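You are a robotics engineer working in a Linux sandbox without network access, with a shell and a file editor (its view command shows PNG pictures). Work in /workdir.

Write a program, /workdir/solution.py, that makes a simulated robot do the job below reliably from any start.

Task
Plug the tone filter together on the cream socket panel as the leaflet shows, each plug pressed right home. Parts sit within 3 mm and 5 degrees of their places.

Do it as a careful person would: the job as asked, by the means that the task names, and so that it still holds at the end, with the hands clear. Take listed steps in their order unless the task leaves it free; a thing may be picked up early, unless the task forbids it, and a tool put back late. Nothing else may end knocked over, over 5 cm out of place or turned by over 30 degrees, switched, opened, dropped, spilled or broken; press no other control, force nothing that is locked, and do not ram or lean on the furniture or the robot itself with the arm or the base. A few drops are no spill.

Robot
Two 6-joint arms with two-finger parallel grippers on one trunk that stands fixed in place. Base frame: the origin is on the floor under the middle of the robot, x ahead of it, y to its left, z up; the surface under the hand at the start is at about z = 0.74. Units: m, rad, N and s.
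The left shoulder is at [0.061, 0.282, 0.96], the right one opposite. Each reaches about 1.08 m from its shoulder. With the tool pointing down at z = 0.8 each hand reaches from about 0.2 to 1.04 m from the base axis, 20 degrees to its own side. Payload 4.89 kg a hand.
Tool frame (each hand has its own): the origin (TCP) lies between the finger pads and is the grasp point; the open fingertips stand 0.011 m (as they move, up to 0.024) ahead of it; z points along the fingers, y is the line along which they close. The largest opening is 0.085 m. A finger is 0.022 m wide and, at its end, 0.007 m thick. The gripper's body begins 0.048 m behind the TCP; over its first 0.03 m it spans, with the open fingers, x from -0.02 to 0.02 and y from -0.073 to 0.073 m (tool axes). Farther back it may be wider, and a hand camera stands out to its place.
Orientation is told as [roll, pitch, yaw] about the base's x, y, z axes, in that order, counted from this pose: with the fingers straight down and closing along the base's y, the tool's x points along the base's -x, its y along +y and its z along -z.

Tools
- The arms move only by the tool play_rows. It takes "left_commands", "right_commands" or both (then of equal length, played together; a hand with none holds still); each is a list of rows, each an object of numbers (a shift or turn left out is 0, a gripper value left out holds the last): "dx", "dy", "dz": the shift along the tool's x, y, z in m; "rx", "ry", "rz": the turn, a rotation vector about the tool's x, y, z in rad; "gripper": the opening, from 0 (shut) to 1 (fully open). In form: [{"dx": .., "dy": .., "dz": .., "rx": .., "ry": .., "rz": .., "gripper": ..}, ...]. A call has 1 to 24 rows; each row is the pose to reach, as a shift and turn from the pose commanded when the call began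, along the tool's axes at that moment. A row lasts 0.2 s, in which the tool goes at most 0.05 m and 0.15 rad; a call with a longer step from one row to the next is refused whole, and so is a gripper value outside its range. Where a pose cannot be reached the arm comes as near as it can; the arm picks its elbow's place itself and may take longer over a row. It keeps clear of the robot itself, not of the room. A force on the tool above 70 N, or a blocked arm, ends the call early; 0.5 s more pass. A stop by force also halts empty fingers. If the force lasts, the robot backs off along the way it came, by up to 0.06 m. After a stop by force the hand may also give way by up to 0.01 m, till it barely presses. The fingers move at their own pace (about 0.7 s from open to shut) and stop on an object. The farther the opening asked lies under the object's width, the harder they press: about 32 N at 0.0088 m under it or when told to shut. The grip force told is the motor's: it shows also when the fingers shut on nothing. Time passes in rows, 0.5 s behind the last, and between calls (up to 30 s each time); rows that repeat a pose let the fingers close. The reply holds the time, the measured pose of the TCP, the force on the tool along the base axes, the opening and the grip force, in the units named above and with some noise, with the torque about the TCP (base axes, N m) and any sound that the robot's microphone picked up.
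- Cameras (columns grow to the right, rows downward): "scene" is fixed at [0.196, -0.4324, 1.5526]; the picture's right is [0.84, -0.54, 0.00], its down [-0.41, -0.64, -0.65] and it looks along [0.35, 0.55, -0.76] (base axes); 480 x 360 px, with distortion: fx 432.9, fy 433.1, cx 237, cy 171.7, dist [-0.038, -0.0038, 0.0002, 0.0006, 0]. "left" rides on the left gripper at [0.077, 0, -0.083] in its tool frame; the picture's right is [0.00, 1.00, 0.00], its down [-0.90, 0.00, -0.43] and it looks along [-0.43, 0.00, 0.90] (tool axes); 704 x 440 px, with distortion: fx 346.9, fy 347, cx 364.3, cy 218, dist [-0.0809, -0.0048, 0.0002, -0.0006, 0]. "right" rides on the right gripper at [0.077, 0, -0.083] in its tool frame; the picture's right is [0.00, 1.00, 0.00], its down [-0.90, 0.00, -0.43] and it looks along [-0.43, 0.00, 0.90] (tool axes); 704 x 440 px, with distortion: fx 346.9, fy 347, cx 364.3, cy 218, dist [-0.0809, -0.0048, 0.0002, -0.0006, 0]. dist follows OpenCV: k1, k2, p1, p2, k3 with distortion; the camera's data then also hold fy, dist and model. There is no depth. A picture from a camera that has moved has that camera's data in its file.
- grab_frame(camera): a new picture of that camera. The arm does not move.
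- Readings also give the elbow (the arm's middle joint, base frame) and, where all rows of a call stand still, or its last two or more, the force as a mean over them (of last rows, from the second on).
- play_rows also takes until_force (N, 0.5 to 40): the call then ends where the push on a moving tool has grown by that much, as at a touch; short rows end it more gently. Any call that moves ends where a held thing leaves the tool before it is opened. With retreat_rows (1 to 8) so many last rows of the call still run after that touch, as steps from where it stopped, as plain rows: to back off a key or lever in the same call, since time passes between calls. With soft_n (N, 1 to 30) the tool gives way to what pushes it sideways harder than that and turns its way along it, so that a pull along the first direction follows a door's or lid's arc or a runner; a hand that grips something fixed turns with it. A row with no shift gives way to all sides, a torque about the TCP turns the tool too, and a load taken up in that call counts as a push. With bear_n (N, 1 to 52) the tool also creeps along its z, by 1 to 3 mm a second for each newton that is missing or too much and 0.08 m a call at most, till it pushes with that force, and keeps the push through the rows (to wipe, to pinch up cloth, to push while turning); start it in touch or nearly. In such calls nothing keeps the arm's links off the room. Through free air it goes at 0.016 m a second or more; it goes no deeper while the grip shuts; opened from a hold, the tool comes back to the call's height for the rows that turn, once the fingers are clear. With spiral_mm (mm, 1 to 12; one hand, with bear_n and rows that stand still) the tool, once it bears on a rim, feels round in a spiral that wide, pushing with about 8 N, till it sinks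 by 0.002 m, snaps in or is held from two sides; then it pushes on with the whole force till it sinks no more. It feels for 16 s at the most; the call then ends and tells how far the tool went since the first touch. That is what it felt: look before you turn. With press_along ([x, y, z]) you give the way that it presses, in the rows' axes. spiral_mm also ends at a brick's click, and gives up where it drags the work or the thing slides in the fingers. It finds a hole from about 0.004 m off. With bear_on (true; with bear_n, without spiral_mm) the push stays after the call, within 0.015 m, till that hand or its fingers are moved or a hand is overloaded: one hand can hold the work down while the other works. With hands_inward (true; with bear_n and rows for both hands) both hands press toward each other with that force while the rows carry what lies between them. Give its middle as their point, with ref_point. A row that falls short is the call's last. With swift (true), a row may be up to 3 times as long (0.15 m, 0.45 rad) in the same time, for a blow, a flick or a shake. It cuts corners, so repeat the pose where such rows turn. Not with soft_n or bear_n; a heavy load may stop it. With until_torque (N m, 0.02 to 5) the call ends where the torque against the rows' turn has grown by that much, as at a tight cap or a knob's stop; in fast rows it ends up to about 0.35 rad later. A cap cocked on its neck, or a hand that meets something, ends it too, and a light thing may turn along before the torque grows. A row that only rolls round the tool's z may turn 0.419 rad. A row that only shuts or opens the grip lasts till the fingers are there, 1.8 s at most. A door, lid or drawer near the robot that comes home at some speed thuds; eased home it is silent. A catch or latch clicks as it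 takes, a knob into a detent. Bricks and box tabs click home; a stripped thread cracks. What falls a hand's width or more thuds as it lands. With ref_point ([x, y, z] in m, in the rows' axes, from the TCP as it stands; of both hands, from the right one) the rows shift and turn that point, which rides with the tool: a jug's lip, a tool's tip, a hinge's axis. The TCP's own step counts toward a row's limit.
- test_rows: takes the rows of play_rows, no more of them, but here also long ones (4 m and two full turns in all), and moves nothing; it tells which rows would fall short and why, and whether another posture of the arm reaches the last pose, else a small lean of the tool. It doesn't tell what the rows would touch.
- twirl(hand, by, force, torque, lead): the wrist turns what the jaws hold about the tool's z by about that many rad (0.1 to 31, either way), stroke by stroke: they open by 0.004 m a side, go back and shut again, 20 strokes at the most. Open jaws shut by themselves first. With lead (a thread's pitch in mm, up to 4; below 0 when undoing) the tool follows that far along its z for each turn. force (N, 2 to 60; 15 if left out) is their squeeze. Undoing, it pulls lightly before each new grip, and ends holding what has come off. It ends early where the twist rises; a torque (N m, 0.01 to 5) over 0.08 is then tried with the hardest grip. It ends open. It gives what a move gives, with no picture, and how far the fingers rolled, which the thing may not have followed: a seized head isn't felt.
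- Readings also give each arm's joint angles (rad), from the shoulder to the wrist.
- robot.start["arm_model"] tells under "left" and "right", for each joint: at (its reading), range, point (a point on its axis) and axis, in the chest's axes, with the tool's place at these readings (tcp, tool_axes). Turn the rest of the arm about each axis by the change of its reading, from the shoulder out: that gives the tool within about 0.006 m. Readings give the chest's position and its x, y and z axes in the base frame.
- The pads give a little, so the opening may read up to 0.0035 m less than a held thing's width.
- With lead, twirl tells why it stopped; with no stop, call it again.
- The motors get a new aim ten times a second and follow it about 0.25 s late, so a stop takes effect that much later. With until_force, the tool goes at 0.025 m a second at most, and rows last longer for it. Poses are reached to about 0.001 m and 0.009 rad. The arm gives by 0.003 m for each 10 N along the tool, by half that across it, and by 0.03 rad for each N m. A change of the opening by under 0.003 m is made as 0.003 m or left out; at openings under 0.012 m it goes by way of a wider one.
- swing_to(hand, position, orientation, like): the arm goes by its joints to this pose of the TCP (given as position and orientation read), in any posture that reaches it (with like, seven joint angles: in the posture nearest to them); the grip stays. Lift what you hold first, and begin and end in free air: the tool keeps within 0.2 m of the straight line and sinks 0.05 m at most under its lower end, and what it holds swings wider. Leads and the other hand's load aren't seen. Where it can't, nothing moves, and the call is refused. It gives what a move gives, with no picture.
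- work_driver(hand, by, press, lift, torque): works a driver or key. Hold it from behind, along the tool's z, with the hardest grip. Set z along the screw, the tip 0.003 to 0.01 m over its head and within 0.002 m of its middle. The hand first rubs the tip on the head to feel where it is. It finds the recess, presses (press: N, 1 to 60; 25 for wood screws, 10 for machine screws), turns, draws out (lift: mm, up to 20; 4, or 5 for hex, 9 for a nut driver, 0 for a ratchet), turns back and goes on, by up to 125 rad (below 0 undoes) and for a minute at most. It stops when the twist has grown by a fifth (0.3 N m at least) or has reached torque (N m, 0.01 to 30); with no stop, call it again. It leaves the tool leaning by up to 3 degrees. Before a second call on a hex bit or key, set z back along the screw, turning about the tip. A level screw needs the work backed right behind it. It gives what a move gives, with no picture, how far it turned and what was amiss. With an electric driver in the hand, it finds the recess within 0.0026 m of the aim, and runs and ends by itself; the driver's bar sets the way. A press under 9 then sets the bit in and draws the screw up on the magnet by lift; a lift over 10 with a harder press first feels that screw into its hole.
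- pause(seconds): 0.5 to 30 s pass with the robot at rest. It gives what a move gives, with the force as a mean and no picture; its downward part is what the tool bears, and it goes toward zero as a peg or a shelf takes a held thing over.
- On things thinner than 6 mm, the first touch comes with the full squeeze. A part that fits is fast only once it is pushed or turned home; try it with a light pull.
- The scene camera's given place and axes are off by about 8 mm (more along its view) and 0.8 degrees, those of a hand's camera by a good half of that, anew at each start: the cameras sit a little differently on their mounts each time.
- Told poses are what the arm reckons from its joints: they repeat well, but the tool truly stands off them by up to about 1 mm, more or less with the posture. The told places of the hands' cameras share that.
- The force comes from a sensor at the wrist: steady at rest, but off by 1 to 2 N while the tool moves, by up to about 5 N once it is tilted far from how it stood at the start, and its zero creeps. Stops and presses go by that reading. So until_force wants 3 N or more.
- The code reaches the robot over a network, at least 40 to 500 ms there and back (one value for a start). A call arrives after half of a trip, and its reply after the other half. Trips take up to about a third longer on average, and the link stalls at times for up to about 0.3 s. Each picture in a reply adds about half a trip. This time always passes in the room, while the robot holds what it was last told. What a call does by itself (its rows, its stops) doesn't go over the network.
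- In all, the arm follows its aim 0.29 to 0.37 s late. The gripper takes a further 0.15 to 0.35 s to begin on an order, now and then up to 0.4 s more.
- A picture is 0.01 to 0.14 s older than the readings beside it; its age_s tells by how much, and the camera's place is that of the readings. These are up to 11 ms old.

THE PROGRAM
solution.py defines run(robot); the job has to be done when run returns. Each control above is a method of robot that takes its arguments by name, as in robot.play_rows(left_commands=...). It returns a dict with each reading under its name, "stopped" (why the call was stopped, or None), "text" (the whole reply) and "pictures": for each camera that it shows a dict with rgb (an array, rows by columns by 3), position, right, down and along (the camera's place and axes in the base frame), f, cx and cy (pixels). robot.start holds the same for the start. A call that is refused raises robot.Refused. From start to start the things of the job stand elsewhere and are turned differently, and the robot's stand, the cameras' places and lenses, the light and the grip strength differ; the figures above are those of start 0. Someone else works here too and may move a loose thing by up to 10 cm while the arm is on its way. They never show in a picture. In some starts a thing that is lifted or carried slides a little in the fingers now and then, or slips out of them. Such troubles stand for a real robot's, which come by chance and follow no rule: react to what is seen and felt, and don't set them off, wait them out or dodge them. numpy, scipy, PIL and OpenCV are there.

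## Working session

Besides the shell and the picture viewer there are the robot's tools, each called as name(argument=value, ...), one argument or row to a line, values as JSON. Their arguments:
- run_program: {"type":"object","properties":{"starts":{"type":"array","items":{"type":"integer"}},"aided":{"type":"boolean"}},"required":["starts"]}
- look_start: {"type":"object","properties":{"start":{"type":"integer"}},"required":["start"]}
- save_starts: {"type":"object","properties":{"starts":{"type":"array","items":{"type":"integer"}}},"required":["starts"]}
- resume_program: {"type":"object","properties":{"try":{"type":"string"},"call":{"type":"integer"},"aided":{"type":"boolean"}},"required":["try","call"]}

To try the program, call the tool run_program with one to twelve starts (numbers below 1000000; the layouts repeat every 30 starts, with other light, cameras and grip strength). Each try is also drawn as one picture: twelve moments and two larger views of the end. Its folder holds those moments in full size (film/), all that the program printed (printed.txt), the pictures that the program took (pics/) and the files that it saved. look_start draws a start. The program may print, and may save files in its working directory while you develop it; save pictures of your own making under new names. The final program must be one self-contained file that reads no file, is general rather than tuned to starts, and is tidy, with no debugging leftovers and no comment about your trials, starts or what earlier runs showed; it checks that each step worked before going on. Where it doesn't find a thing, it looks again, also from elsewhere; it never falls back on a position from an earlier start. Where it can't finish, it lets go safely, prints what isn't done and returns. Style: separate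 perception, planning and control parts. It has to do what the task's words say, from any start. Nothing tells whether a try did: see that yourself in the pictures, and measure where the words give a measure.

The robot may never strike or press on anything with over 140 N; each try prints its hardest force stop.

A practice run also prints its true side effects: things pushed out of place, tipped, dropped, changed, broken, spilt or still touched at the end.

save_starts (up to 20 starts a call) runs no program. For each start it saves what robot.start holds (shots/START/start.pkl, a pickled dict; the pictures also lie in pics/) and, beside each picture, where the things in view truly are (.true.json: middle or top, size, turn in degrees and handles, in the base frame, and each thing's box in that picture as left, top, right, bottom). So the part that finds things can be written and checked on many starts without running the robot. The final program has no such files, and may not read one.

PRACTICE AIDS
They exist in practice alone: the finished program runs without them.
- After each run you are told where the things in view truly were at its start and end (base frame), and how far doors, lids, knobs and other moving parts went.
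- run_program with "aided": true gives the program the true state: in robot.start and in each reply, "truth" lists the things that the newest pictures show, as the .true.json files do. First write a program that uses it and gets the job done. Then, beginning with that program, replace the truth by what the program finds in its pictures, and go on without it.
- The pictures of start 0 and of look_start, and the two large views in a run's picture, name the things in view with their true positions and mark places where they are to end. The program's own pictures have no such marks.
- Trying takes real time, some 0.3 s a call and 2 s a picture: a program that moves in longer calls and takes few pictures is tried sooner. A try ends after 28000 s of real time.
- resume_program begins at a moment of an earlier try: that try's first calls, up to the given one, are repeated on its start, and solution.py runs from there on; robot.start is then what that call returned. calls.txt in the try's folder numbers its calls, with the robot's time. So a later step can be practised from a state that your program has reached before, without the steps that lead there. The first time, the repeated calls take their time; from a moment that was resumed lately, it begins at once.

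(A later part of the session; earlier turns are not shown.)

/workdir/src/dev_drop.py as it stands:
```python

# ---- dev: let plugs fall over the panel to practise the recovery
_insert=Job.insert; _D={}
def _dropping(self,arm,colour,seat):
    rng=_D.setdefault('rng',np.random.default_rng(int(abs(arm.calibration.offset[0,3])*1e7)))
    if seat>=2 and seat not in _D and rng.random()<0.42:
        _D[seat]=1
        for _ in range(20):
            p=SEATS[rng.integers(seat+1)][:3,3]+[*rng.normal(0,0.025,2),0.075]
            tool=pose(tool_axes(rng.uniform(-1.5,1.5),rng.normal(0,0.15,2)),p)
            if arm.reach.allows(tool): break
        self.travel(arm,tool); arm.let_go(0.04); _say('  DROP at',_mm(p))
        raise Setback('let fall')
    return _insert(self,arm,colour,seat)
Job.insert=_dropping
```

View /workdir/tmp/a.png

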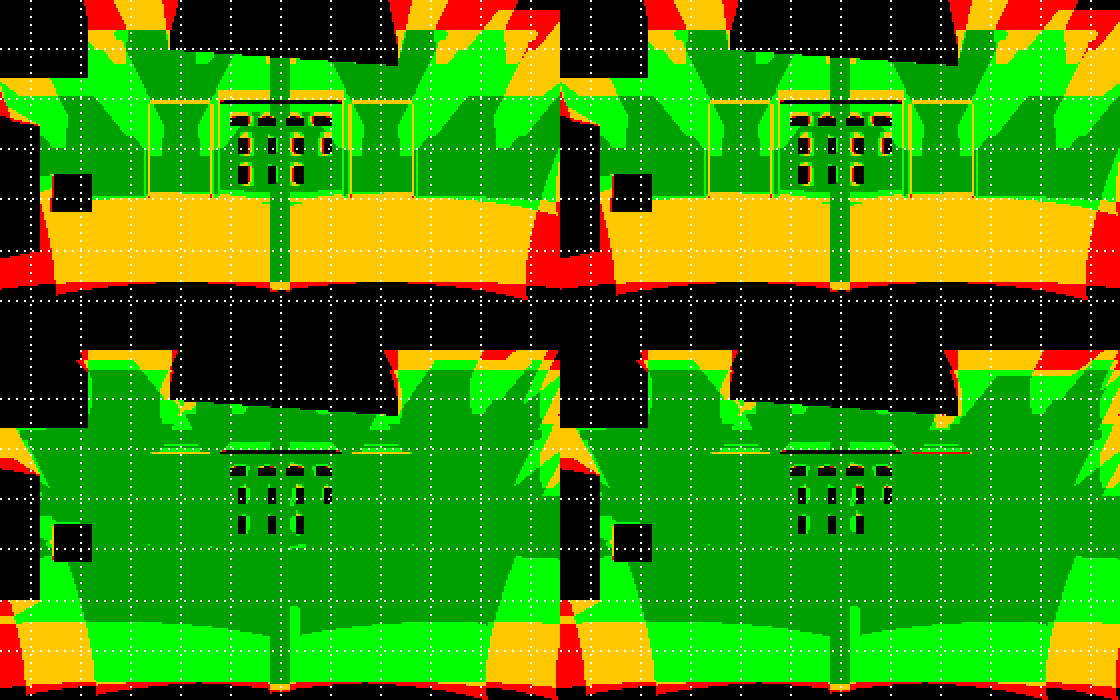

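```bash
cd /workdir && ls && ls src dev && cat dev/build.sh && wc -l src/* && cat dev/sub.py
```

```text
__pycache__
dev
pics
runs
shots
solution.py
src
start0
tmp
tools_montage.py
dev:
base.py
build.sh
cam0.py
collect.py
e1.py
e2.py
e3.py
e4.py
holds.py
lib.py
mont.py
sub.py
tr.sh

src:
a_geometry.py
b_shapes.py
c_panel.py
d_plugs.py
dev_drop.py
dev_log.py
e_held.py
f_leaflet.py
g_scene.py
h_plan.py
i_control.py
j_job.py
#!/bin/bash
cd /workdir; cat src/[a-z]_*.py > solution.py
[ "$1" = final ] || cat src/dev_log.py >> solution.py
[ "$1" = drop ] && cat src/dev_drop.py >> solution.py
python3 -m py_compile solution.py && wc -l solution.py
  130 src/a_geometry.py
   76 src/b_shapes.py
  194 src/c_panel.py
  204 src/d_plugs.py
   15 src/dev_drop.py
   59 src/dev_log.py
   72 src/e_held.py
   78 src/f_leaflet.py
   60 src/g_scene.py
  345 src/h_plan.py
  129 src/i_control.py
  426 src/j_job.py
 1788 total
def sub(f,a,b,n=1):
    s=open('/workdir/src/'+f).read(); assert s.count(a)>=1,(f,a); open('/workdir/src/'+f,'w').write(s.replace(a,b) if n==0 else s.replace(a,b,n))
def cut(f,a,b,new):
    """replace from the start of a up to (not including) b"""
    s=open('/workdir/src/'+f).read(); i=s.index(a); j=s.index(b,i+1); open('/workdir/src/'+f,'w').write(s[:i]+new+s[j:])
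```

```bash
cd /workdir && cat src/j_job.py
```

```text
# ======================================================================================================
# The job
# ======================================================================================================

PARK_AHEAD, PARK_ASIDE, PARK_HEIGHT = 0.42, 0.38, 1.0
LOOKOUTS = [(0.6, 0.0, 1.04), (0.7, 0.0, 1.06), (0.5, 0.0, 1.06), (0.6, 0.15, 1.08), (0.6, -0.15, 1.08)]
SURVEY_SPOTS = [(0.07, 0.17), (0.07, 0.31), (-0.1, 0.29), (-0.1, 0.11)]
CLOSE_VIEWS = [(0.07, 0.085, 0.12), (0.07, -0.085, 0.12), (-0.03, 0.0, 0.11)]
HOVER_HEIGHTS = (0.066, 0.082, 0.1)
SPIRALS_MM = (2, 3, 4, 4)
TOUCH_FORCE, ENTRY_FORCE, PRESS_FORCE = 7.0, 12.0, 26.0
TRIES_PER_SEAT = 12


class GiveUp(Exception):
    """The job cannot be finished."""


class Job:
    def __init__(self, robot):
        readings = dict(robot.start)
        self.arms = {side: Arm(robot, readings, side) for side in SIDES}
        self.reaches = {side: arm.reach for side, arm in self.arms.items()}
        self.scene = Scene()
        self.parked = set()
        self.doubted = []
        self.surveys = 0

    # ---- getting about

    def travel(self, arm, goal, opening=None, beside_other=False):
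        """Go to a pose by a free way; the other arm makes room unless the two are to work together."""
        other = self.arms[OTHER[arm.side]]
        if not beside_other:
            self.park(other)
        self.parked.discard(arm.side)
        obstacles = self.scene.obstacles() + hand_boxes(other.pose, other.opening)
        hold = arm.grasp.hold if arm.grasp else None
        arm.move(plan_travel(arm.reach, arm.pose, goal, max(arm.opening, opening or 0.0), hold, obstacles), opening)

    def park(self, arm):
        if arm.side not in self.parked:
            world = arm.calibration.world
            place = [PARK_AHEAD, world[1, 3] + PARK_ASIDE * OUTWARD[arm.side], PARK_HEIGHT]
            self.travel(arm, inverse(world) @ pose(tool_axes(), place), beside_other=True)
            self.parked.add(arm.side)

    def look_from(self, arm, tools):
        """Pictures from these poses, or from as near to them as the arm can get."""
        views = []
        for tool in tools:
            tool = plan_viewpoint(arm.reach, tool, self.scene.obstacles())
            if tool is not None:
                self.travel(arm, tool, None if arm.grasp else FULL_OPENING)
                views.append(arm.look())
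        return views

    # ---- finding things

    def calibrate_arm(self, arm, lookouts):
        """Find the panel from one of the lookouts, then fit the camera to its sockets seen from several sides."""
        calibration, outward = arm.calibration, OUTWARD[arm.side]
        for place in lookouts:
            self.travel(arm, inverse(calibration.world) @ pose(tool_axes(0.0, (0.0, 0.15)), place), FULL_OPENING)
            view = arm.look()
            panel = find_panel_outline(view, scales=np.arange(0.88, 1.125, 0.02))
            found = find_sockets(view, panel)
            if len(found) >= 12:
                break
        else:
            raise GiveUp(f"the {arm.side} camera did not find the panel")
        calibration.world = calibration.world @ panel
        sightings = [(view, found)]
        calibrate(calibration, sightings)
        for spin, lean in ((0.0, (0.0, -0.3)), (0.0, (0.0, 0.3)), (-1.5, (0.0, 0.0)), (-1.5, (-0.35, 0.0))):
            tool = aimed_at(np.zeros(3), 0.23, spin * outward, np.multiply(lean, [outward, 1.0]))
            for view in self.look_from(arm, [tool]):
                sightings.append((view, find_sockets(view, pose())))
                sightings = [(view, found) for view, found in sightings if len(found) >= 8]
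                calibrate(calibration, sightings)
        views = [view for view, _ in sightings]
        if len(views) < 3 or calibrate(calibration, [(view, find_sockets(view, pose(), reach=0.002)) for view in views]) > 0.6:
            raise GiveUp(f"the {arm.side} camera could not be calibrated")
        balance_colours(calibration, views)
        return views

    def place_leaflet(self, arm, views):
        for y in (0.0, 0.1, -0.1):
            views = views + self.look_from(arm, [pose(tool_axes(0.0, (0.0, -0.15)), [0.03, y, 0.22])])
            self.scene.leaflet = find_leaflet(views, self.scene)
            if self.scene.leaflet:
                return
        raise GiveUp("the leaflet was not found")

    def read_leaflet(self):
        leaflet = self.scene.leaflet
        for distance, across in itertools.product((0.24, 0.19, 0.3), (-0.6, 0.0, 0.6)):
            target = apply(leaflet.frame, leaflet.half * [-1.0, across, -0.6])
            arm = self.arms["right" if across <= 0 else "left"]
            for view in self.look_from(arm, [aimed_at(target, distance, 0.0, (0.0, -0.55))]):
                self.scene.plan = read_plan(view)
                if self.scene.plan:
                    return
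        raise GiveUp("the leaflet could not be read")

    def note_plugs(self, views, low, high):
        """Replace what is known of the loose plugs within a level rectangle by what the views show."""
        scene = self.scene
        kept = [plug for plug in scene.loose if not ((plug.place[:2] > low) & (plug.place[:2] < high)).all()]
        found = find_plugs(views, scene, low - 0.02, high + 0.02, [*kept, *scene.seated.values()])
        scene.loose = kept + found
        return found

    def survey(self, side):
        """Look for loose plugs over one half of the table, each time from somewhat different places."""
        outward = OUTWARD[side]
        offset = 0.03 * min(self.surveys // 2, 1) * np.array([np.cos(self.surveys), np.sin(self.surveys), 0.5])
        self.surveys += 1
        tools = [self.scene.panel @ pose(tool_axes(0.0, (0.0, 0.15)), [x, outward * y, 0.215] + offset) for x, y in SURVEY_SPOTS]
        middle = self.scene.panel[:2, 3] + [0.0, 0.23 * outward]
        self.note_plugs(self.look_from(self.arms[side], tools), middle - [0.29, 0.23], middle + [0.29, 0.23])

    def inspect(self, arm, plug):
        """Measure a loose plug and its surroundings from close by; gives the plug as it is found now."""
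        views = self.look_from(arm, [pose(tool_axes(), plug.place + offset) for offset in CLOSE_VIEWS])
        found = [other for other in self.note_plugs(views, plug.place[:2] - 0.045, plug.place[:2] + 0.045)
                 if other.colour == plug.colour and self.scene.own_seat(other) is None]
        if not found:
            raise Setback(f"the {plug.colour} plug is no longer where it was")
        plug = min(found, key=lambda other: np.linalg.norm(other.place - plug.place))
        self.scene.clutter = find_clutter(views, self.scene, plug.place)
        return plug

    def free_sockets(self):
        return [2 * seat + pin for seat in range(len(SEATS)) if seat not in self.scene.seated for pin in (0, 1)]

    def find_panel_again(self, arm):
        scene = self.scene
        for offset in ([0.0, 0.0, 0.0], [-0.06, 0.06, 0.02], [-0.06, -0.06, 0.02]):
            for view in self.look_from(arm, [aimed_at(scene.panel[:3, 3] + offset + 0.04 * X, 0.33, 0.0, (0.0, 0.2))]):
                panel = find_panel_outline(view, scene.seated)
                found = find_sockets(view, panel, self.free_sockets(), reach=0.006)
                if 2 * len(found) >= max(len(self.free_sockets()), 1):
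                    scene.shift_panel(fit_panel(view, panel, found))
                    return

    # ---- handling a plug

    def pick(self, arm, plug, frame, grasp):
        tool = grasp.tool(frame)
        self.travel(arm, poised(tool), grasp.opening)
        found_again = any(np.linalg.norm(plug.place - place) < 0.004 for place in self.doubted)
        if not found_again and not still_there(arm.look(), plug, self.scene.obstacles(without=plug)):
            self.doubted.append(plug.place)
            raise Setback(f"the {plug.colour} plug is not where it was")
        arm.feel(poised(tool), tool, TOUCH_FORCE, 0.005)
        if np.linalg.norm(arm.pose[:3, 3] - tool[:3, 3]) > 0.004:
            raise Setback(f"the {arm.side} hand met something on its way to the {plug.colour} plug")
        arm.shut_on(grasp)
        self.scene.loose.remove(plug)
        arm.rise(0.045)

    def measure_hold(self, arm, view, colour):
        hold, share = plug_in_hand(view, colour, arm.grasp.hold)
        if share > 0.5:
            arm.grasp = replace(arm.grasp, hold=hold)

    def hand_over(self, giver, colour, meeting):
        taker = self.arms[OTHER[giver.side]]
        self.travel(giver, meeting)
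        self.travel(taker, poised(taking_pose(giver.load), 0.06), TOP_GRASP.opening, beside_other=True)
        self.measure_hold(giver, giver.look(), colour)
        tool = taking_pose(giver.load)
        taker.move([poised(tool, 0.035)])
        taker.feel(poised(tool, 0.035), tool, TOUCH_FORCE, 0.005)
        if np.linalg.norm(taker.pose[:3, 3] - tool[:3, 3]) > 0.004:
            raise Setback("the hands met while passing the plug")
        taker.shut_on(TOP_GRASP)
        giver.let_go(giver.grasp.width + 0.016)
        giver.move([poised(giver.pose, 0.06)])
        self.park(giver)
        return taker

    def put_down(self, arm, tool):
        """Lower the held plug onto the mat and let go of it."""
        self.travel(arm, shifted(tool, 0.03 * Z))
        arm.feel(arm.pose, shifted(tool, -0.003 * Z), 4.0, 0.003)
        frame = arm.load
        arm.let_go(arm.grasp.width + 0.02)
        arm.rise(0.06)
        return frame

    def lay_aside(self, arm, plug):
        """Move a loose plug to a free spot; tells whether there was a way to."""
        planned = plan_laying_aside(arm.reach, plug, self.scene)
        if planned:
            grasp, laying = planned
            self.pick(arm, plug, plug.frame, grasp)
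            self.scene.loose.append(Plug(plug.colour, self.put_down(arm, laying)))
        return bool(planned)

    def fetch(self, plug, seat):
        """Get the plug into a hand, pins down. Gives that arm, or None if it or a neighbour was laid aside first."""
        scene = self.scene
        options = routes(self.reaches, plug, seat, scene)
        if options and options[0][1] != "carry":
            plug = self.inspect(self.arms[options[0][2]], plug)
            options = routes(self.reaches, plug, seat, scene)
        for _, way, side in options:
            arm = self.arms[side]
            if way == "carry":
                frame = from_above(arm.reach, plug.frame, 0.05)
                if frame is not None:
                    self.pick(arm, plug, frame, TOP_GRASP)
                    return arm
            elif way == "pass":
                for grasp in side_grasps(arm.reach, plug, scene, [WIDTH], (0, 15, -15, 30, -30)):
                    meeting = plan_meeting(arm.reach, self.reaches[OTHER[side]], grasp, scene, plug)
                    if meeting is not None:
                        self.pick(arm, plug, plug.frame, grasp)
                        return self.hand_over(arm, plug.colour, meeting)
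            elif self.lay_aside(arm, plug):
                return None
        for other in sorted(scene.strays(), key=lambda other: np.linalg.norm(other.place - plug.place)):
            near = other is not plug and np.linalg.norm(other.place - plug.place) < 0.07
            if options and near and self.lay_aside(self.arms[options[0][2]], other):
                return None
        raise Setback(f"there is no room to take hold of the {plug.colour} plug")

    def clear_away(self, plug):
        """Take a plug that lies in the way off the panel."""
        arms = sorted(self.arms.values(), key=lambda arm: arm.reach.crossing(plug.place))
        plug = self.inspect(arms[0], plug)
        if not any(self.lay_aside(arm, plug) for arm in arms):
            raise Setback(f"there is no room to take hold of the {plug.colour} plug")

    def sight_seat(self, arm, colour, seat):
        """Hover over the seat and measure both it and the held plug in one picture; gives the plug's pose at home."""
        scene = self.scene
        for height in HOVER_HEIGHTS:
            home = from_above(arm.reach, scene.seat(seat), max(height, 0.07))
            if home is None:
                break
            self.travel(arm, shifted(TOP_GRASP.tool(home), height * Z))
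            view = arm.look()
            self.measure_hold(arm, view, colour)
            wanted = sorted(self.free_sockets(), key=lambda socket: np.linalg.norm(SOCKETS[socket] - SEATS[seat][:3, 3]))
            hidden_by = scene.obstacles()[len(scene.kit):] + [Box(view.tool @ arm.grasp.hold, BODY)]
            found = find_sockets(view, scene.panel, wanted[:10], hidden_by, reach=0.006)
            if 2 * seat in found and 2 * seat + 1 in found:
                panel = fit_panel(view, scene.panel, found)
                home = panel @ inverse(scene.panel) @ home
                scene.shift_panel(panel)
                return home
        raise Setback("the sockets are not to be seen")

    def insert(self, arm, colour, seat):
        """Set the pins into their sockets and press the plug home."""
        for spiral_mm in SPIRALS_MM:
            home = self.sight_seat(arm, colour, seat)
            tool = arm.grasp.tool(home)
            above = shifted(tool, (PIN_LENGTH + 0.006) * Z)
            arm.move([above])
            replies = [arm.feel(above, shifted(tool, -0.01 * Z), ENTRY_FORCE, 0.002)]
            if not entered(arm.load, home):
                self.measure_hold(arm, arm.look(), colour)
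            if not entered(arm.load, home) and np.linalg.norm((arm.load - home)[:2, 3]) < 0.003:
                replies.append(arm.wiggle_in(PRESS_FORCE, spiral_mm))
            if entered(arm.load, home):
                replies.append(arm.feel(arm.pose, shifted(arm.pose, -0.036 * Z), PRESS_FORCE, 0.002))
                break
            arm.rise(0.03)
        else:
            raise Setback("the pins do not go into their sockets")
        snapped = any("snap" in reply["text"] for reply in replies)
        short = arm.load[2, 3] - home[2, 3]
        arm.let_go(TOP_GRASP.opening)
        self.scene.seated[seat] = Plug(colour, home)
        arm.rise(0.05)
        if not snapped or abs(short) > 0.002:
            self.press_home(seat)

    def press_home(self, seat):
        """Press on a plug's top with the shut fingertips; the height at which they stop tells whether it is home."""
        for arm in sorted(self.arms.values(), key=lambda arm: arm.side in self.parked):
            home = from_above(arm.reach, self.scene.seat(seat), 0.04)
            if home is not None:
                tool = home @ pose(place=-(BODY[2] + fingertip(0.0)) * Z)
                self.travel(arm, shifted(tool, 0.022 * Z), 0.0)
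                arm.feel(shifted(tool, 0.022 * Z), shifted(tool, -0.022 * Z), PRESS_FORCE, 0.002)
                short = arm.pose[2, 3] - tool[2, 3]
                arm.rise(0.05)
                if abs(short) < 0.0025:
                    return
                break
        raise Setback(f"the {self.scene.seated.pop(seat).colour} plug is not home")

    # ---- the whole

    def set_up(self):
        left, right = self.arms["left"], self.arms["right"]
        self.place_leaflet(left, self.calibrate_arm(left, LOOKOUTS))
        self.survey("left")
        right.calibration.world = left.calibration.world.copy()
        self.calibrate_arm(right, [left.calibration.world[:3, 3] + [0.0, 0.0, 0.25], *LOOKOUTS])
        self.read_leaflet()
        self.survey("right")

    def free_hands(self):
        """Back both hands out of wherever they are and put down what they hold."""
        for arm in sorted(self.arms.values(), key=lambda arm: arm.grasp is not None):
            if arm.side not in self.parked:
                if not arm.grasp:
                    arm.back_off(0.04)
                    self.park(arm)
                    continue
                arm.rise(0.04)
                tool = plan_laying(arm.reach, arm.grasp, self.scene, None, [*FLAT, arm.load[:3, :3]])
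                if tool is None:
                    raise Setback(f"there is no place to put down what the {arm.side} hand holds")
                self.put_down(arm, tool)

    def recover(self):
        for _ in range(3):
            try:
                self.free_hands()
                self.find_panel_again(self.arms["left"])
                for side in SIDES:
                    self.survey(side)
                return
            except Setback as setback:
                print(f"While recovering: {setback}.")
        raise GiveUp("the hands cannot be freed")

    def try_seat(self, seat):
        """One step toward having the seat's plug home."""
        scene, colour = self.scene, self.scene.plan[seat]
        for plug in scene.loose:
            if scene.own_seat(plug) == seat:
                scene.loose.remove(plug)
                scene.seated[seat] = Plug(colour, scene.seat(seat))
                self.press_home(seat)
                return
        plug = choose_plug(self.reaches, seat, scene)
        if plug is None:
            raise Setback(f"no {colour} plug is in sight")
        for other in scene.strays():
            if other is not plug and scene.on_panel(other) and np.linalg.norm(other.place - scene.seat(seat)[:3, 3]) < 0.07:
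                self.clear_away(other)
                return
        arm = self.fetch(plug, seat)
        if arm:
            self.insert(arm, colour, seat)

    def fill(self, seat):
        for _ in range(TRIES_PER_SEAT):
            try:
                self.try_seat(seat)
            except Setback as setback:
                print(f"{seat_name(seat)}: {setback}; looking again.")
                self.recover()
            if seat in self.scene.seated:
                return
        raise GiveUp(f"the {self.scene.plan[seat]} plug could not be put in")

    def check_seated(self):
        """Look over the panel, and feel for the plugs that are not seen in their seats."""
        scene = self.scene
        arm = next((arm for arm in self.arms.values() if arm.side not in self.parked), self.arms["right"])
        unseen = dict(scene.seated)
        try:
            for y in (0.0, 0.07, -0.07):
                for view in self.look_from(arm, [aimed_at(apply(scene.panel, [0.01, y, 0.0]), 0.22, 0.0, (0.0, 0.1))]):
                    unseen = {seat: plug for seat, plug in unseen.items()
                              if not still_there(view, plug, scene.obstacles(without=plug))}
                if not unseen:
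                    return
            self.find_panel_again(arm)
            for seat in unseen:
                self.press_home(seat)
        except Setback as setback:
            print(f"While checking the panel: {setback}; looking again.")
            self.recover()

    def build(self):
        for row in range(len(ROW_NAMES)):
            for _ in range(3):
                missing = [seat for seat in range((row + 1) * ROW_LENGTH) if seat not in self.scene.seated]
                if not missing:
                    break
                for seat in missing:
                    self.fill(seat)
                self.check_seated()
            if len(self.scene.seated) < (row + 1) * ROW_LENGTH:
                raise GiveUp(f"the {ROW_NAMES[row]} row does not stay complete")

    def finish(self):
        try:
            if any(arm.grasp for arm in self.arms.values()):
                self.free_hands()
            for arm in self.arms.values():
                self.park(arm)
        except Setback as setback:
            print(f"While clearing the hands: {setback}.")
        missing = [seat_name(seat) for seat in range(len(SEATS)) if seat not in self.scene.seated]
        print(f"Not done: {'; '.join(missing)}." if missing else "All plugs are pressed home.")


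def entered(frame, home):
    """Whether a plug at this pose is so low that its pins are in the sockets."""
    return frame[2, 3] - home[2, 3] < 0.75 * PIN_LENGTH


def seat_name(seat):
    return f"{ROW_NAMES[seat // ROW_LENGTH]} row, place {seat % ROW_LENGTH + 1}"


def run(robot):
    job = Job(robot)
    try:
        job.set_up()
        job.build()
    except (GiveUp, Setback) as reason:
        print(f"Stopping: {reason}.")
    job.finish()
```

```bash
cd /workdir && cat src/a_geometry.py src/b_shapes.py src/c_panel.py
```

```text
"""Plug the tone filter together on the socket panel, as its leaflet shows.

The program finds the panel, calibrates both hand cameras on its sockets, reads the plan off the leaflet and
fills the rows in the leaflet's order. A standing plug is carried straight to its sockets; a lying one is
turned pins down by passing it from one hand to the other.

Poses are 4 x 4 matrices, lengths are in metres.
"""
import itertools
from dataclasses import dataclass, field, replace
from functools import cached_property, lru_cache

import cv2
import numpy as np
from scipy import ndimage
from scipy.optimize import least_squares, linear_sum_assignment
from scipy.spatial.transform import Rotation

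# ======================================================================================================
# Geometry
# ======================================================================================================

X, Y, Z = np.eye(3)
SIDES = ("left", "right")
OTHER = {"left": "right", "right": "left"}
OUTWARD = {"left": 1.0, "right": -1.0}
TOOL_DOWN = np.diag([-1.0, 1.0, -1.0])


def pose(axes=None, place=None):
    result = np.eye(4)
    if axes is not None:
        result[:3, :3] = axes
    if place is not None:
        result[:3, 3] = place
    return result


def inverse(frame):
    return pose(frame[:3, :3].T, -frame[:3, :3].T @ frame[:3, 3])


def apply(frame, points):
    return np.asarray(points) @ frame[:3, :3].T + frame[:3, 3]


def shifted(frame, offset):
    return pose(frame[:3, :3], frame[:3, 3] + offset)


def turn(vector):
    return Rotation.from_rotvec(vector).as_matrix()


def turn_vector(axes):
    return Rotation.from_matrix(axes).as_rotvec()


def nudge(values):
    """The pose of three shifts followed by a rotation vector."""
    return pose(turn(values[3:6]), values[:3])


def unit(vector):
    return np.asarray(vector, float) / np.linalg.norm(vector)


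def axes_from(x, z):
    z = unit(z)
    x = unit(x - np.dot(x, z) * z)
    return np.column_stack([x, np.cross(z, x), z])


def tool_axes(spin=0.0, lean=(0.0, 0.0)):
    """A tool that points down, is spun about the vertical and then leant about the base's x and y."""
    return turn([lean[0], lean[1], 0.0]) @ turn(spin * Z) @ TOOL_DOWN


def spin_and_lean(axes):
    normal = np.cross(-Z, axes[:, 2])
    size = np.linalg.norm(normal)
    lean = normal * np.arctan2(size, -axes[2, 2]) / max(size, 1e-9)
    flat = turn(-lean) @ axes @ TOOL_DOWN
    return np.arctan2(flat[1, 0], flat[0, 0]), lean[:2]


def wrap(angle):
    return (angle + np.pi) % (2 * np.pi) - np.pi


def lattice(*axes):
    return np.stack(np.meshgrid(*axes, indexing="ij"), -1).reshape(-1, len(axes))


@dataclass
class Box:
    frame: np.ndarray
    half: np.ndarray

    @staticmethod
    def spanning(low, high, frame=None):
        low, high = np.array(low, float), np.array(high, float)
        middle = pose(place=(low + high) / 2)
        return Box(middle if frame is None else frame @ middle, np.abs(high - low) / 2)

    def moved(self, frame):
        return Box(frame @ self.frame, self.half)

    def corners(self):
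        return apply(self.frame, lattice(*[(-1, 1)] * 3) * self.half)

    def surface(self, pitch):
        points = lattice(*[np.linspace(-h, h, max(2, int(np.ceil(2 * h / pitch)) + 1)) for h in self.half])
        return apply(self.frame, points[(np.abs(points) > self.half - 1e-9).any(1)])

    def distance(self, points):
        """How far the points lie outside the box (below zero inside)."""
        excess = np.abs((points - self.frame[:3, 3]) @ self.frame[:3, :3]) - self.half
        return np.linalg.norm(np.maximum(excess, 0), axis=-1) + np.minimum(excess.max(-1), 0)

    def hides(self, eye, points):
        """Whether the box lies on the lines of sight from the eye to the points."""
        start = (eye - self.frame[:3, 3]) @ self.frame[:3, :3]
        way = (points - eye) @ self.frame[:3, :3]
        way = np.where(np.abs(way) < 1e-12, 1e-12, way)
        low, high = (-self.half - start) / way, (self.half - start) / way
        enter, leave = np.minimum(low, high).max(-1), np.maximum(low, high).min(-1)
        return (enter < leave) & (enter < 1) & (leave > 0)



# ======================================================================================================
# Shapes of the kit and of the hands
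# ======================================================================================================

# A plug's frame: the origin is the middle of its body, x its width, y its thickness, z along its pins.
BODY = np.array([0.017, 0.008, 0.013])
EDGE_ROUNDING = 0.0025
PIN_OFFSET, PIN_RADIUS, PIN_TIP = 0.0095, 0.002, 0.029
PIN_LENGTH = PIN_TIP - BODY[2]
PLUG_BOXES = [Box(pose(), BODY)] + [
    Box.spanning([x - PIN_RADIUS, -PIN_RADIUS, BODY[2]], [x + PIN_RADIUS, PIN_RADIUS, PIN_TIP])
    for x in (-PIN_OFFSET, PIN_OFFSET)]
PLUG_CORNERS = np.vstack([box.corners() for box in PLUG_BOXES])
COLOURS = ("red", "yellow", "green", "blue", "black")

# The panel's frame: the origin is the middle of its face, x points away from the robot, y to the left.
PANEL_HALF = np.array([0.095, 0.1235])
CREAM = np.array([1.0, 0.98, 0.89])
TABLE_HEIGHT = 0.74
TABLE_TOP, BOARD_TOP, RACK_TOP = -0.043, -0.034, -0.013
TABLE = Box.spanning([-1.0, -1.2, TABLE_TOP - 0.1], [1.0, 1.2, TABLE_TOP])
PANEL = Box.spanning([*-PANEL_HALF, TABLE_TOP - 0.1], [*PANEL_HALF, 0.0])
BOARD_BOXES = [
    Box.spanning([-0.108, -0.27, TABLE_TOP - 0.1], [0.108, 0.27, BOARD_TOP]),
    Box.spanning([-0.093, 0.141, TABLE_TOP - 0.1], [0.093, 0.263, RACK_TOP]),
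    Box.spanning([-0.093, -0.263, TABLE_TOP - 0.1], [0.093, -0.141, RACK_TOP])]
LEAFLET_HEIGHT, LEAFLET_LEAN = 0.31, 0.4

# Kept clear of: the wall on the right and, on the left, the next work place with its leaflet, chassis and block.
WALL = -0.65
SURROUNDINGS = [
    Box.spanning([-1.0, WALL - 0.1, TABLE_TOP], [1.0, WALL, 1.0]),
    Box.spanning([0.0, 0.385, 0.0], [0.1, 0.85, LEAFLET_HEIGHT], pose(turn(LEAFLET_LEAN * Y), [0.14, 0.0, TABLE_TOP])),
    Box.spanning([-0.2, 0.48, TABLE_TOP], [0.05, 0.85, 0.09]),
    Box.spanning([-0.122, 0.378, TABLE_TOP], [-0.048, 0.452, -0.023]),
    Box.spanning([-0.102, 0.398, TABLE_TOP], [-0.068, 0.432, 0.022])]

# Where a plug sits once it is home, row by row in the leaflet's order, and where plugs stand in the racks.
ROW_NAMES = ("back", "middle", "front")
ROW_LENGTH = 4
SEATS = [pose(tool_axes(np.pi / 2), [0.057, 0.0855 - 0.057 * k, BODY[2]]) for k in range(ROW_LENGTH)] + [
    pose(tool_axes(), [x, 0.076 - 0.057 * k, BODY[2]]) for x in (0.0095, -0.0475) for k in range(ROW_LENGTH)]
SOCKETS = np.vstack([apply(seat, [[x, 0, BODY[2]] for x in (-PIN_OFFSET, PIN_OFFSET)]) for seat in SEATS])
SLOTS = [pose(tool_axes(np.pi / 2), [x, y, RACK_TOP + BODY[2]])
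         for x in (-0.062, 0.0, 0.062) for y in (0.234, 0.172, -0.172, -0.234)]

FULL_OPENING = 0.085
PAD_HALF_WIDTH, PAD_LENGTH = 0.011, 0.0375
CAMERA_MOUNT = pose(axes_from(Y, [-0.43, 0.0, 0.903]), [0.077, 0.0, -0.083])
HAND_BOXES = [
    Box.spanning([-0.02, -0.073, -0.10], [0.02, 0.073, -0.048]),
    Box.spanning([-0.056, -0.04, -0.17], [0.04, 0.04, -0.082]),
    Box.spanning([0.04, -0.018, -0.125], [0.102, 0.018, -0.083]),
    Box.spanning([-0.06, -0.06, -0.30], [0.06, 0.06, -0.17])]


def fingertip(opening):
    """How far ahead of the TCP the fingers end."""
    return -0.033 + np.sqrt(0.057 ** 2 - (opening / 2 - 0.0063) ** 2)


def finger_boxes(opening):
    tip, inner = fingertip(opening), opening / 2
    parts = ((PAD_HALF_WIDTH, 0.0075, 0.0, PAD_LENGTH), (0.0075, 0.0145, 0.006, 0.045), (0.019, 0.032, 0.041, 0.075))
    return [Box.spanning([-half, sign * inner, tip - end], [half, sign * (inner + thick), tip - begin])
            for half, thick, begin, end in parts for sign in (-1, 1)]


def moved(boxes, frame):
    return [box.moved(frame) for box in boxes]


def clearance(boxes, points):
    return np.min([box.distance(points) for box in boxes], axis=0)


# ======================================================================================================
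# Perception: pictures and the panel
# ======================================================================================================


def bilinear(image, pixels):
    """The image's values at the pixels (given as ..., 2)."""
    flat = np.nan_to_num(pixels, nan=-1.0).reshape(-1, 2).astype(np.float32)
    padded = np.vstack([flat, np.zeros((256 - len(flat) % 256, 2), np.float32)]).reshape(-1, 256, 2)
    values = cv2.remap(image, padded, None, cv2.INTER_LINEAR, borderMode=cv2.BORDER_REPLICATE)
    return values.reshape(-1, *image.shape[2:])[:len(flat)].reshape(pixels.shape[:-1] + image.shape[2:])


def sheet(frame, half, pitch):
    """A grid of points on the frame's x-y plane, as rows (x) by columns (y) by 3."""
    x, y = (np.arange(-round(h / pitch), round(h / pitch) + 1) * pitch for h in half)
    return apply(frame, lattice(x, y, [0.0])).reshape(len(x), len(y), 3)


def summit(scores):
    """The place of the largest score, counted from the array's middle, finer than its cells."""
    best = np.array(np.unravel_index(np.argmax(scores), scores.shape))
    place = best - (np.array(scores.shape) - 1) / 2
    for axis, step in enumerate(np.eye(2, dtype=int)):
        if 0 < best[axis] < scores.shape[axis] - 1:
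            before, peak, after = (scores[tuple(best + k * step)] for k in (-1, 0, 1))
            place[axis] += (after - before) / max(2 * (2 * peak - before - after), 1e-9)
    return place


@dataclass
class Calibration:
    """What is known of one arm: where it reckons the world to be, how its camera sits and how it tints."""
    world: np.ndarray
    offset: np.ndarray = field(default_factory=pose)
    balance: np.ndarray = field(default_factory=lambda: np.ones(3))


class View:
    """One picture of a hand camera, with all that is needed to measure in it, in the world's frame."""

    def __init__(self, picture, told_tool, opening, calibration):
        self.raw = np.asarray(picture["rgb"], np.float32)
        self.grey = self.raw.mean(2)
        self.outlines = {}
        self.told_tool = told_tool
        self.opening = opening
        self.calibration = calibration
        self.told = pose(axes_from(picture["right"], picture["along"]), picture["position"])
        self.focus = np.array([picture["f"], picture.get("fy", picture["f"])])
        self.middle = np.array([picture["cx"], picture["cy"]])
        self.bend = np.array(picture.get("dist", np.zeros(5)), float)

    @property
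    def frame(self):
        return inverse(self.calibration.world) @ self.told @ self.calibration.offset

    @property
    def tool(self):
        return inverse(self.calibration.world) @ self.told_tool

    @property
    def eye(self):
        return self.frame[:3, 3]

    @cached_property
    def rgb(self):
        return (self.raw * self.calibration.balance).astype(np.float32)

    def project(self, points, frame=None):
        """The pixels of the points; NaN for those far outside the field of view."""
        local = apply(inverse(self.frame if frame is None else frame), points)
        depth = np.where(local[..., 2] > 1e-3, local[..., 2], np.nan)
        x, y = local[..., 0] / depth, local[..., 1] / depth
        square = x * x + y * y
        square = np.where(square < 2.6, square, np.nan)
        k1, k2, p1, p2, k3 = self.bend
        radial = 1 + square * (k1 + square * (k2 + square * k3))
        bent = np.stack([x * radial + 2 * p1 * x * y + p2 * (square + 2 * x * x),
                         y * radial + 2 * p2 * x * y + p1 * (square + 2 * y * y)], -1)
        return bent * self.focus + self.middle

    def on_level(self, pixel, height):
        """Where the pixel's line of sight meets a level plane."""
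        flat = cv2.undistortPoints(((np.array(pixel, float) - self.middle) / self.focus).reshape(1, 1, 2),
                                   np.eye(3), self.bend).ravel()
        way = self.frame[:3, :3] @ [*flat, 1.0]
        return self.eye + way * (height - self.eye[2]) / min(way[2], -1e-3)

    def sample(self, image, points):
        return bilinear(image, self.project(points))

    def covers(self, points, margin=3):
        pixels = np.nan_to_num(self.project(points), nan=-1.0)
        return ((pixels > margin) & (pixels < np.array(self.grey.shape[::-1]) - 1 - margin)).all(-1)

    def sees(self, points, boxes=()):
        """Which of the points are in the picture, hidden neither by the fingers nor by the boxes."""
        seen = self.covers(points)
        eye = self.eye
        for box in [*moved(finger_boxes(self.opening) + HAND_BOXES[:1], self.tool), *boxes]:
            seen &= ~box.hides(eye, points)
        return seen


def find_panel_outline(view, filled=(), scales=(1.0,)):
    """The panel's rough pose: where a bright plate of its shape with its dark sockets fits the picture best."""
    pitch = 0.002
    model = sheet(pose(), PANEL_HALF + 0.014, pitch)
    template = np.where((np.abs(model[..., :2]) < PANEL_HALF).all(-1), 1.0, 0.45).astype(np.float32)
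    template[np.linalg.norm(model[:, :, None] - SOCKETS, axis=-1).min(-1) < 0.005] = 0.4
    for seat in filled:
        template[Box(SEATS[seat], BODY).distance(model) < 0.002] = 0.4
    centre = view.on_level(view.middle, 0.0)
    best = (-1.0, None)
    for yaw in np.radians(np.arange(-30, 30.1, 1.5)):
        frame = pose(turn(yaw * Z), centre)
        pixels = view.project(sheet(frame, (0.32, 0.38), pitch))
        flat = np.where(np.isnan(pixels[..., 0]), view.grey.mean(), bilinear(view.grey, pixels)).astype(np.float32)
        for scale in scales:
            scaled = cv2.resize(template, None, fx=scale, fy=scale)
            scores = cv2.matchTemplate(flat, scaled, cv2.TM_CCOEFF_NORMED)
            if scores.max() > best[0]:
                seen = apply(frame, [*summit(scores) * pitch, 0.0])
                best = (scores.max(), pose(frame[:3, :3], view.eye + (seen - view.eye) / scale))
    return best[1]


def find_sockets(view, panel, wanted=range(len(SOCKETS)), boxes=(), reach=0.012):
    """The pixels of those wanted sockets that show as dark rings, up to `reach` from where they are expected."""
    pitch, radius, slack = 0.0004, 0.0072, 6
    spread = np.linalg.norm(sheet(pose(), (radius, radius), pitch), axis=-1)
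    ring = np.clip((spread - 0.0050) / 0.0010 + 0.5, 0, 1).astype(np.float32)
    band = ((spread > 0.0039) & (spread < radius) | (spread < 0.0014)).astype(np.float32)
    maps = {}
    for index in wanted:
        frame = panel @ pose(place=SOCKETS[index])
        if view.sees(sheet(frame, (radius, radius), radius), boxes).all():
            patch = view.sample(view.grey, sheet(frame, [radius + reach + slack * pitch] * 2, pitch))
            scores = cv2.matchTemplate(patch, ring, cv2.TM_CCOEFF_NORMED, mask=band)
            maps[index] = np.clip(np.nan_to_num(scores), -1, 1)
    if not maps:
        return {}
    votes = sum(ndimage.maximum_filter(scores, 3) for scores in maps.values())[slack:-slack, slack:-slack]
    row, column = np.unravel_index(np.argmax(votes), votes.shape)
    common = np.array([row, column]) - (len(votes) - 1) / 2
    found = {}
    for index, scores in maps.items():
        near = scores[row:row + 2 * slack + 1, column:column + 2 * slack + 1]
        if near.max() > 0.7:
            found[index] = view.project(apply(panel, SOCKETS[index] + [*(common + summit(near)) * pitch, 0.0]))
    return found


def socket_errors(view, frame, panel, found):
    return np.nan_to_num(view.project(apply(panel, SOCKETS[list(found)]), frame) - list(found.values()), nan=50).ravel()


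def slid(panel, values):
    """The panel after a shift along its own axes and a turn about the vertical."""
    return panel @ pose(turn(values[3] * Z), values[:3])


def fit_panel(view, panel, found):
    """The panel's pose on its level that explains the sockets found in one picture."""
    def errors(values):
        trial = slid(panel, [values[0], values[1], 0.0, values[2]])
        return np.append(socket_errors(view, view.frame, trial, found), values[2] / 0.01)

    values = least_squares(errors, np.zeros(3), loss="soft_l1", x_scale=[0.001, 0.001, 0.01]).x
    return slid(panel, [values[0], values[1], 0.0, values[2]])


def calibrate(calibration, sightings):
    """Fit the calibration to (view, sockets found) pairs; the panel is the world's frame. Gives the pixel error."""
    spreads = np.array([0.01, 0.01, 0.02, 0.02, 0.02, 0.02])

    def errors(values):
        world, offset = slid(calibration.world, values[6:]), nudge(values[:6])
        return np.concatenate([socket_errors(view, view.told @ offset, world, found) for view, found in sightings]
                              + [values[:6] / spreads, [(world[2, 3] - TABLE_HEIGHT + TABLE_TOP) / 0.005]])

    fit = least_squares(errors, np.zeros(10), loss="soft_l1", x_scale=0.01)
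    calibration.world, calibration.offset = slid(calibration.world, fit.x[6:]), nudge(fit.x[:6])
    return np.median(np.abs(fit.fun))


def balance_colours(calibration, views):
    """Set the colour balance so that the panel comes out cream."""
    points = sheet(pose(), PANEL_HALF - 0.01, 0.005)
    seen = np.median(np.vstack([view.sample(view.raw, points[view.sees(points)]) for view in views]), axis=0)
    calibration.balance = CREAM * seen[0] / seen
```

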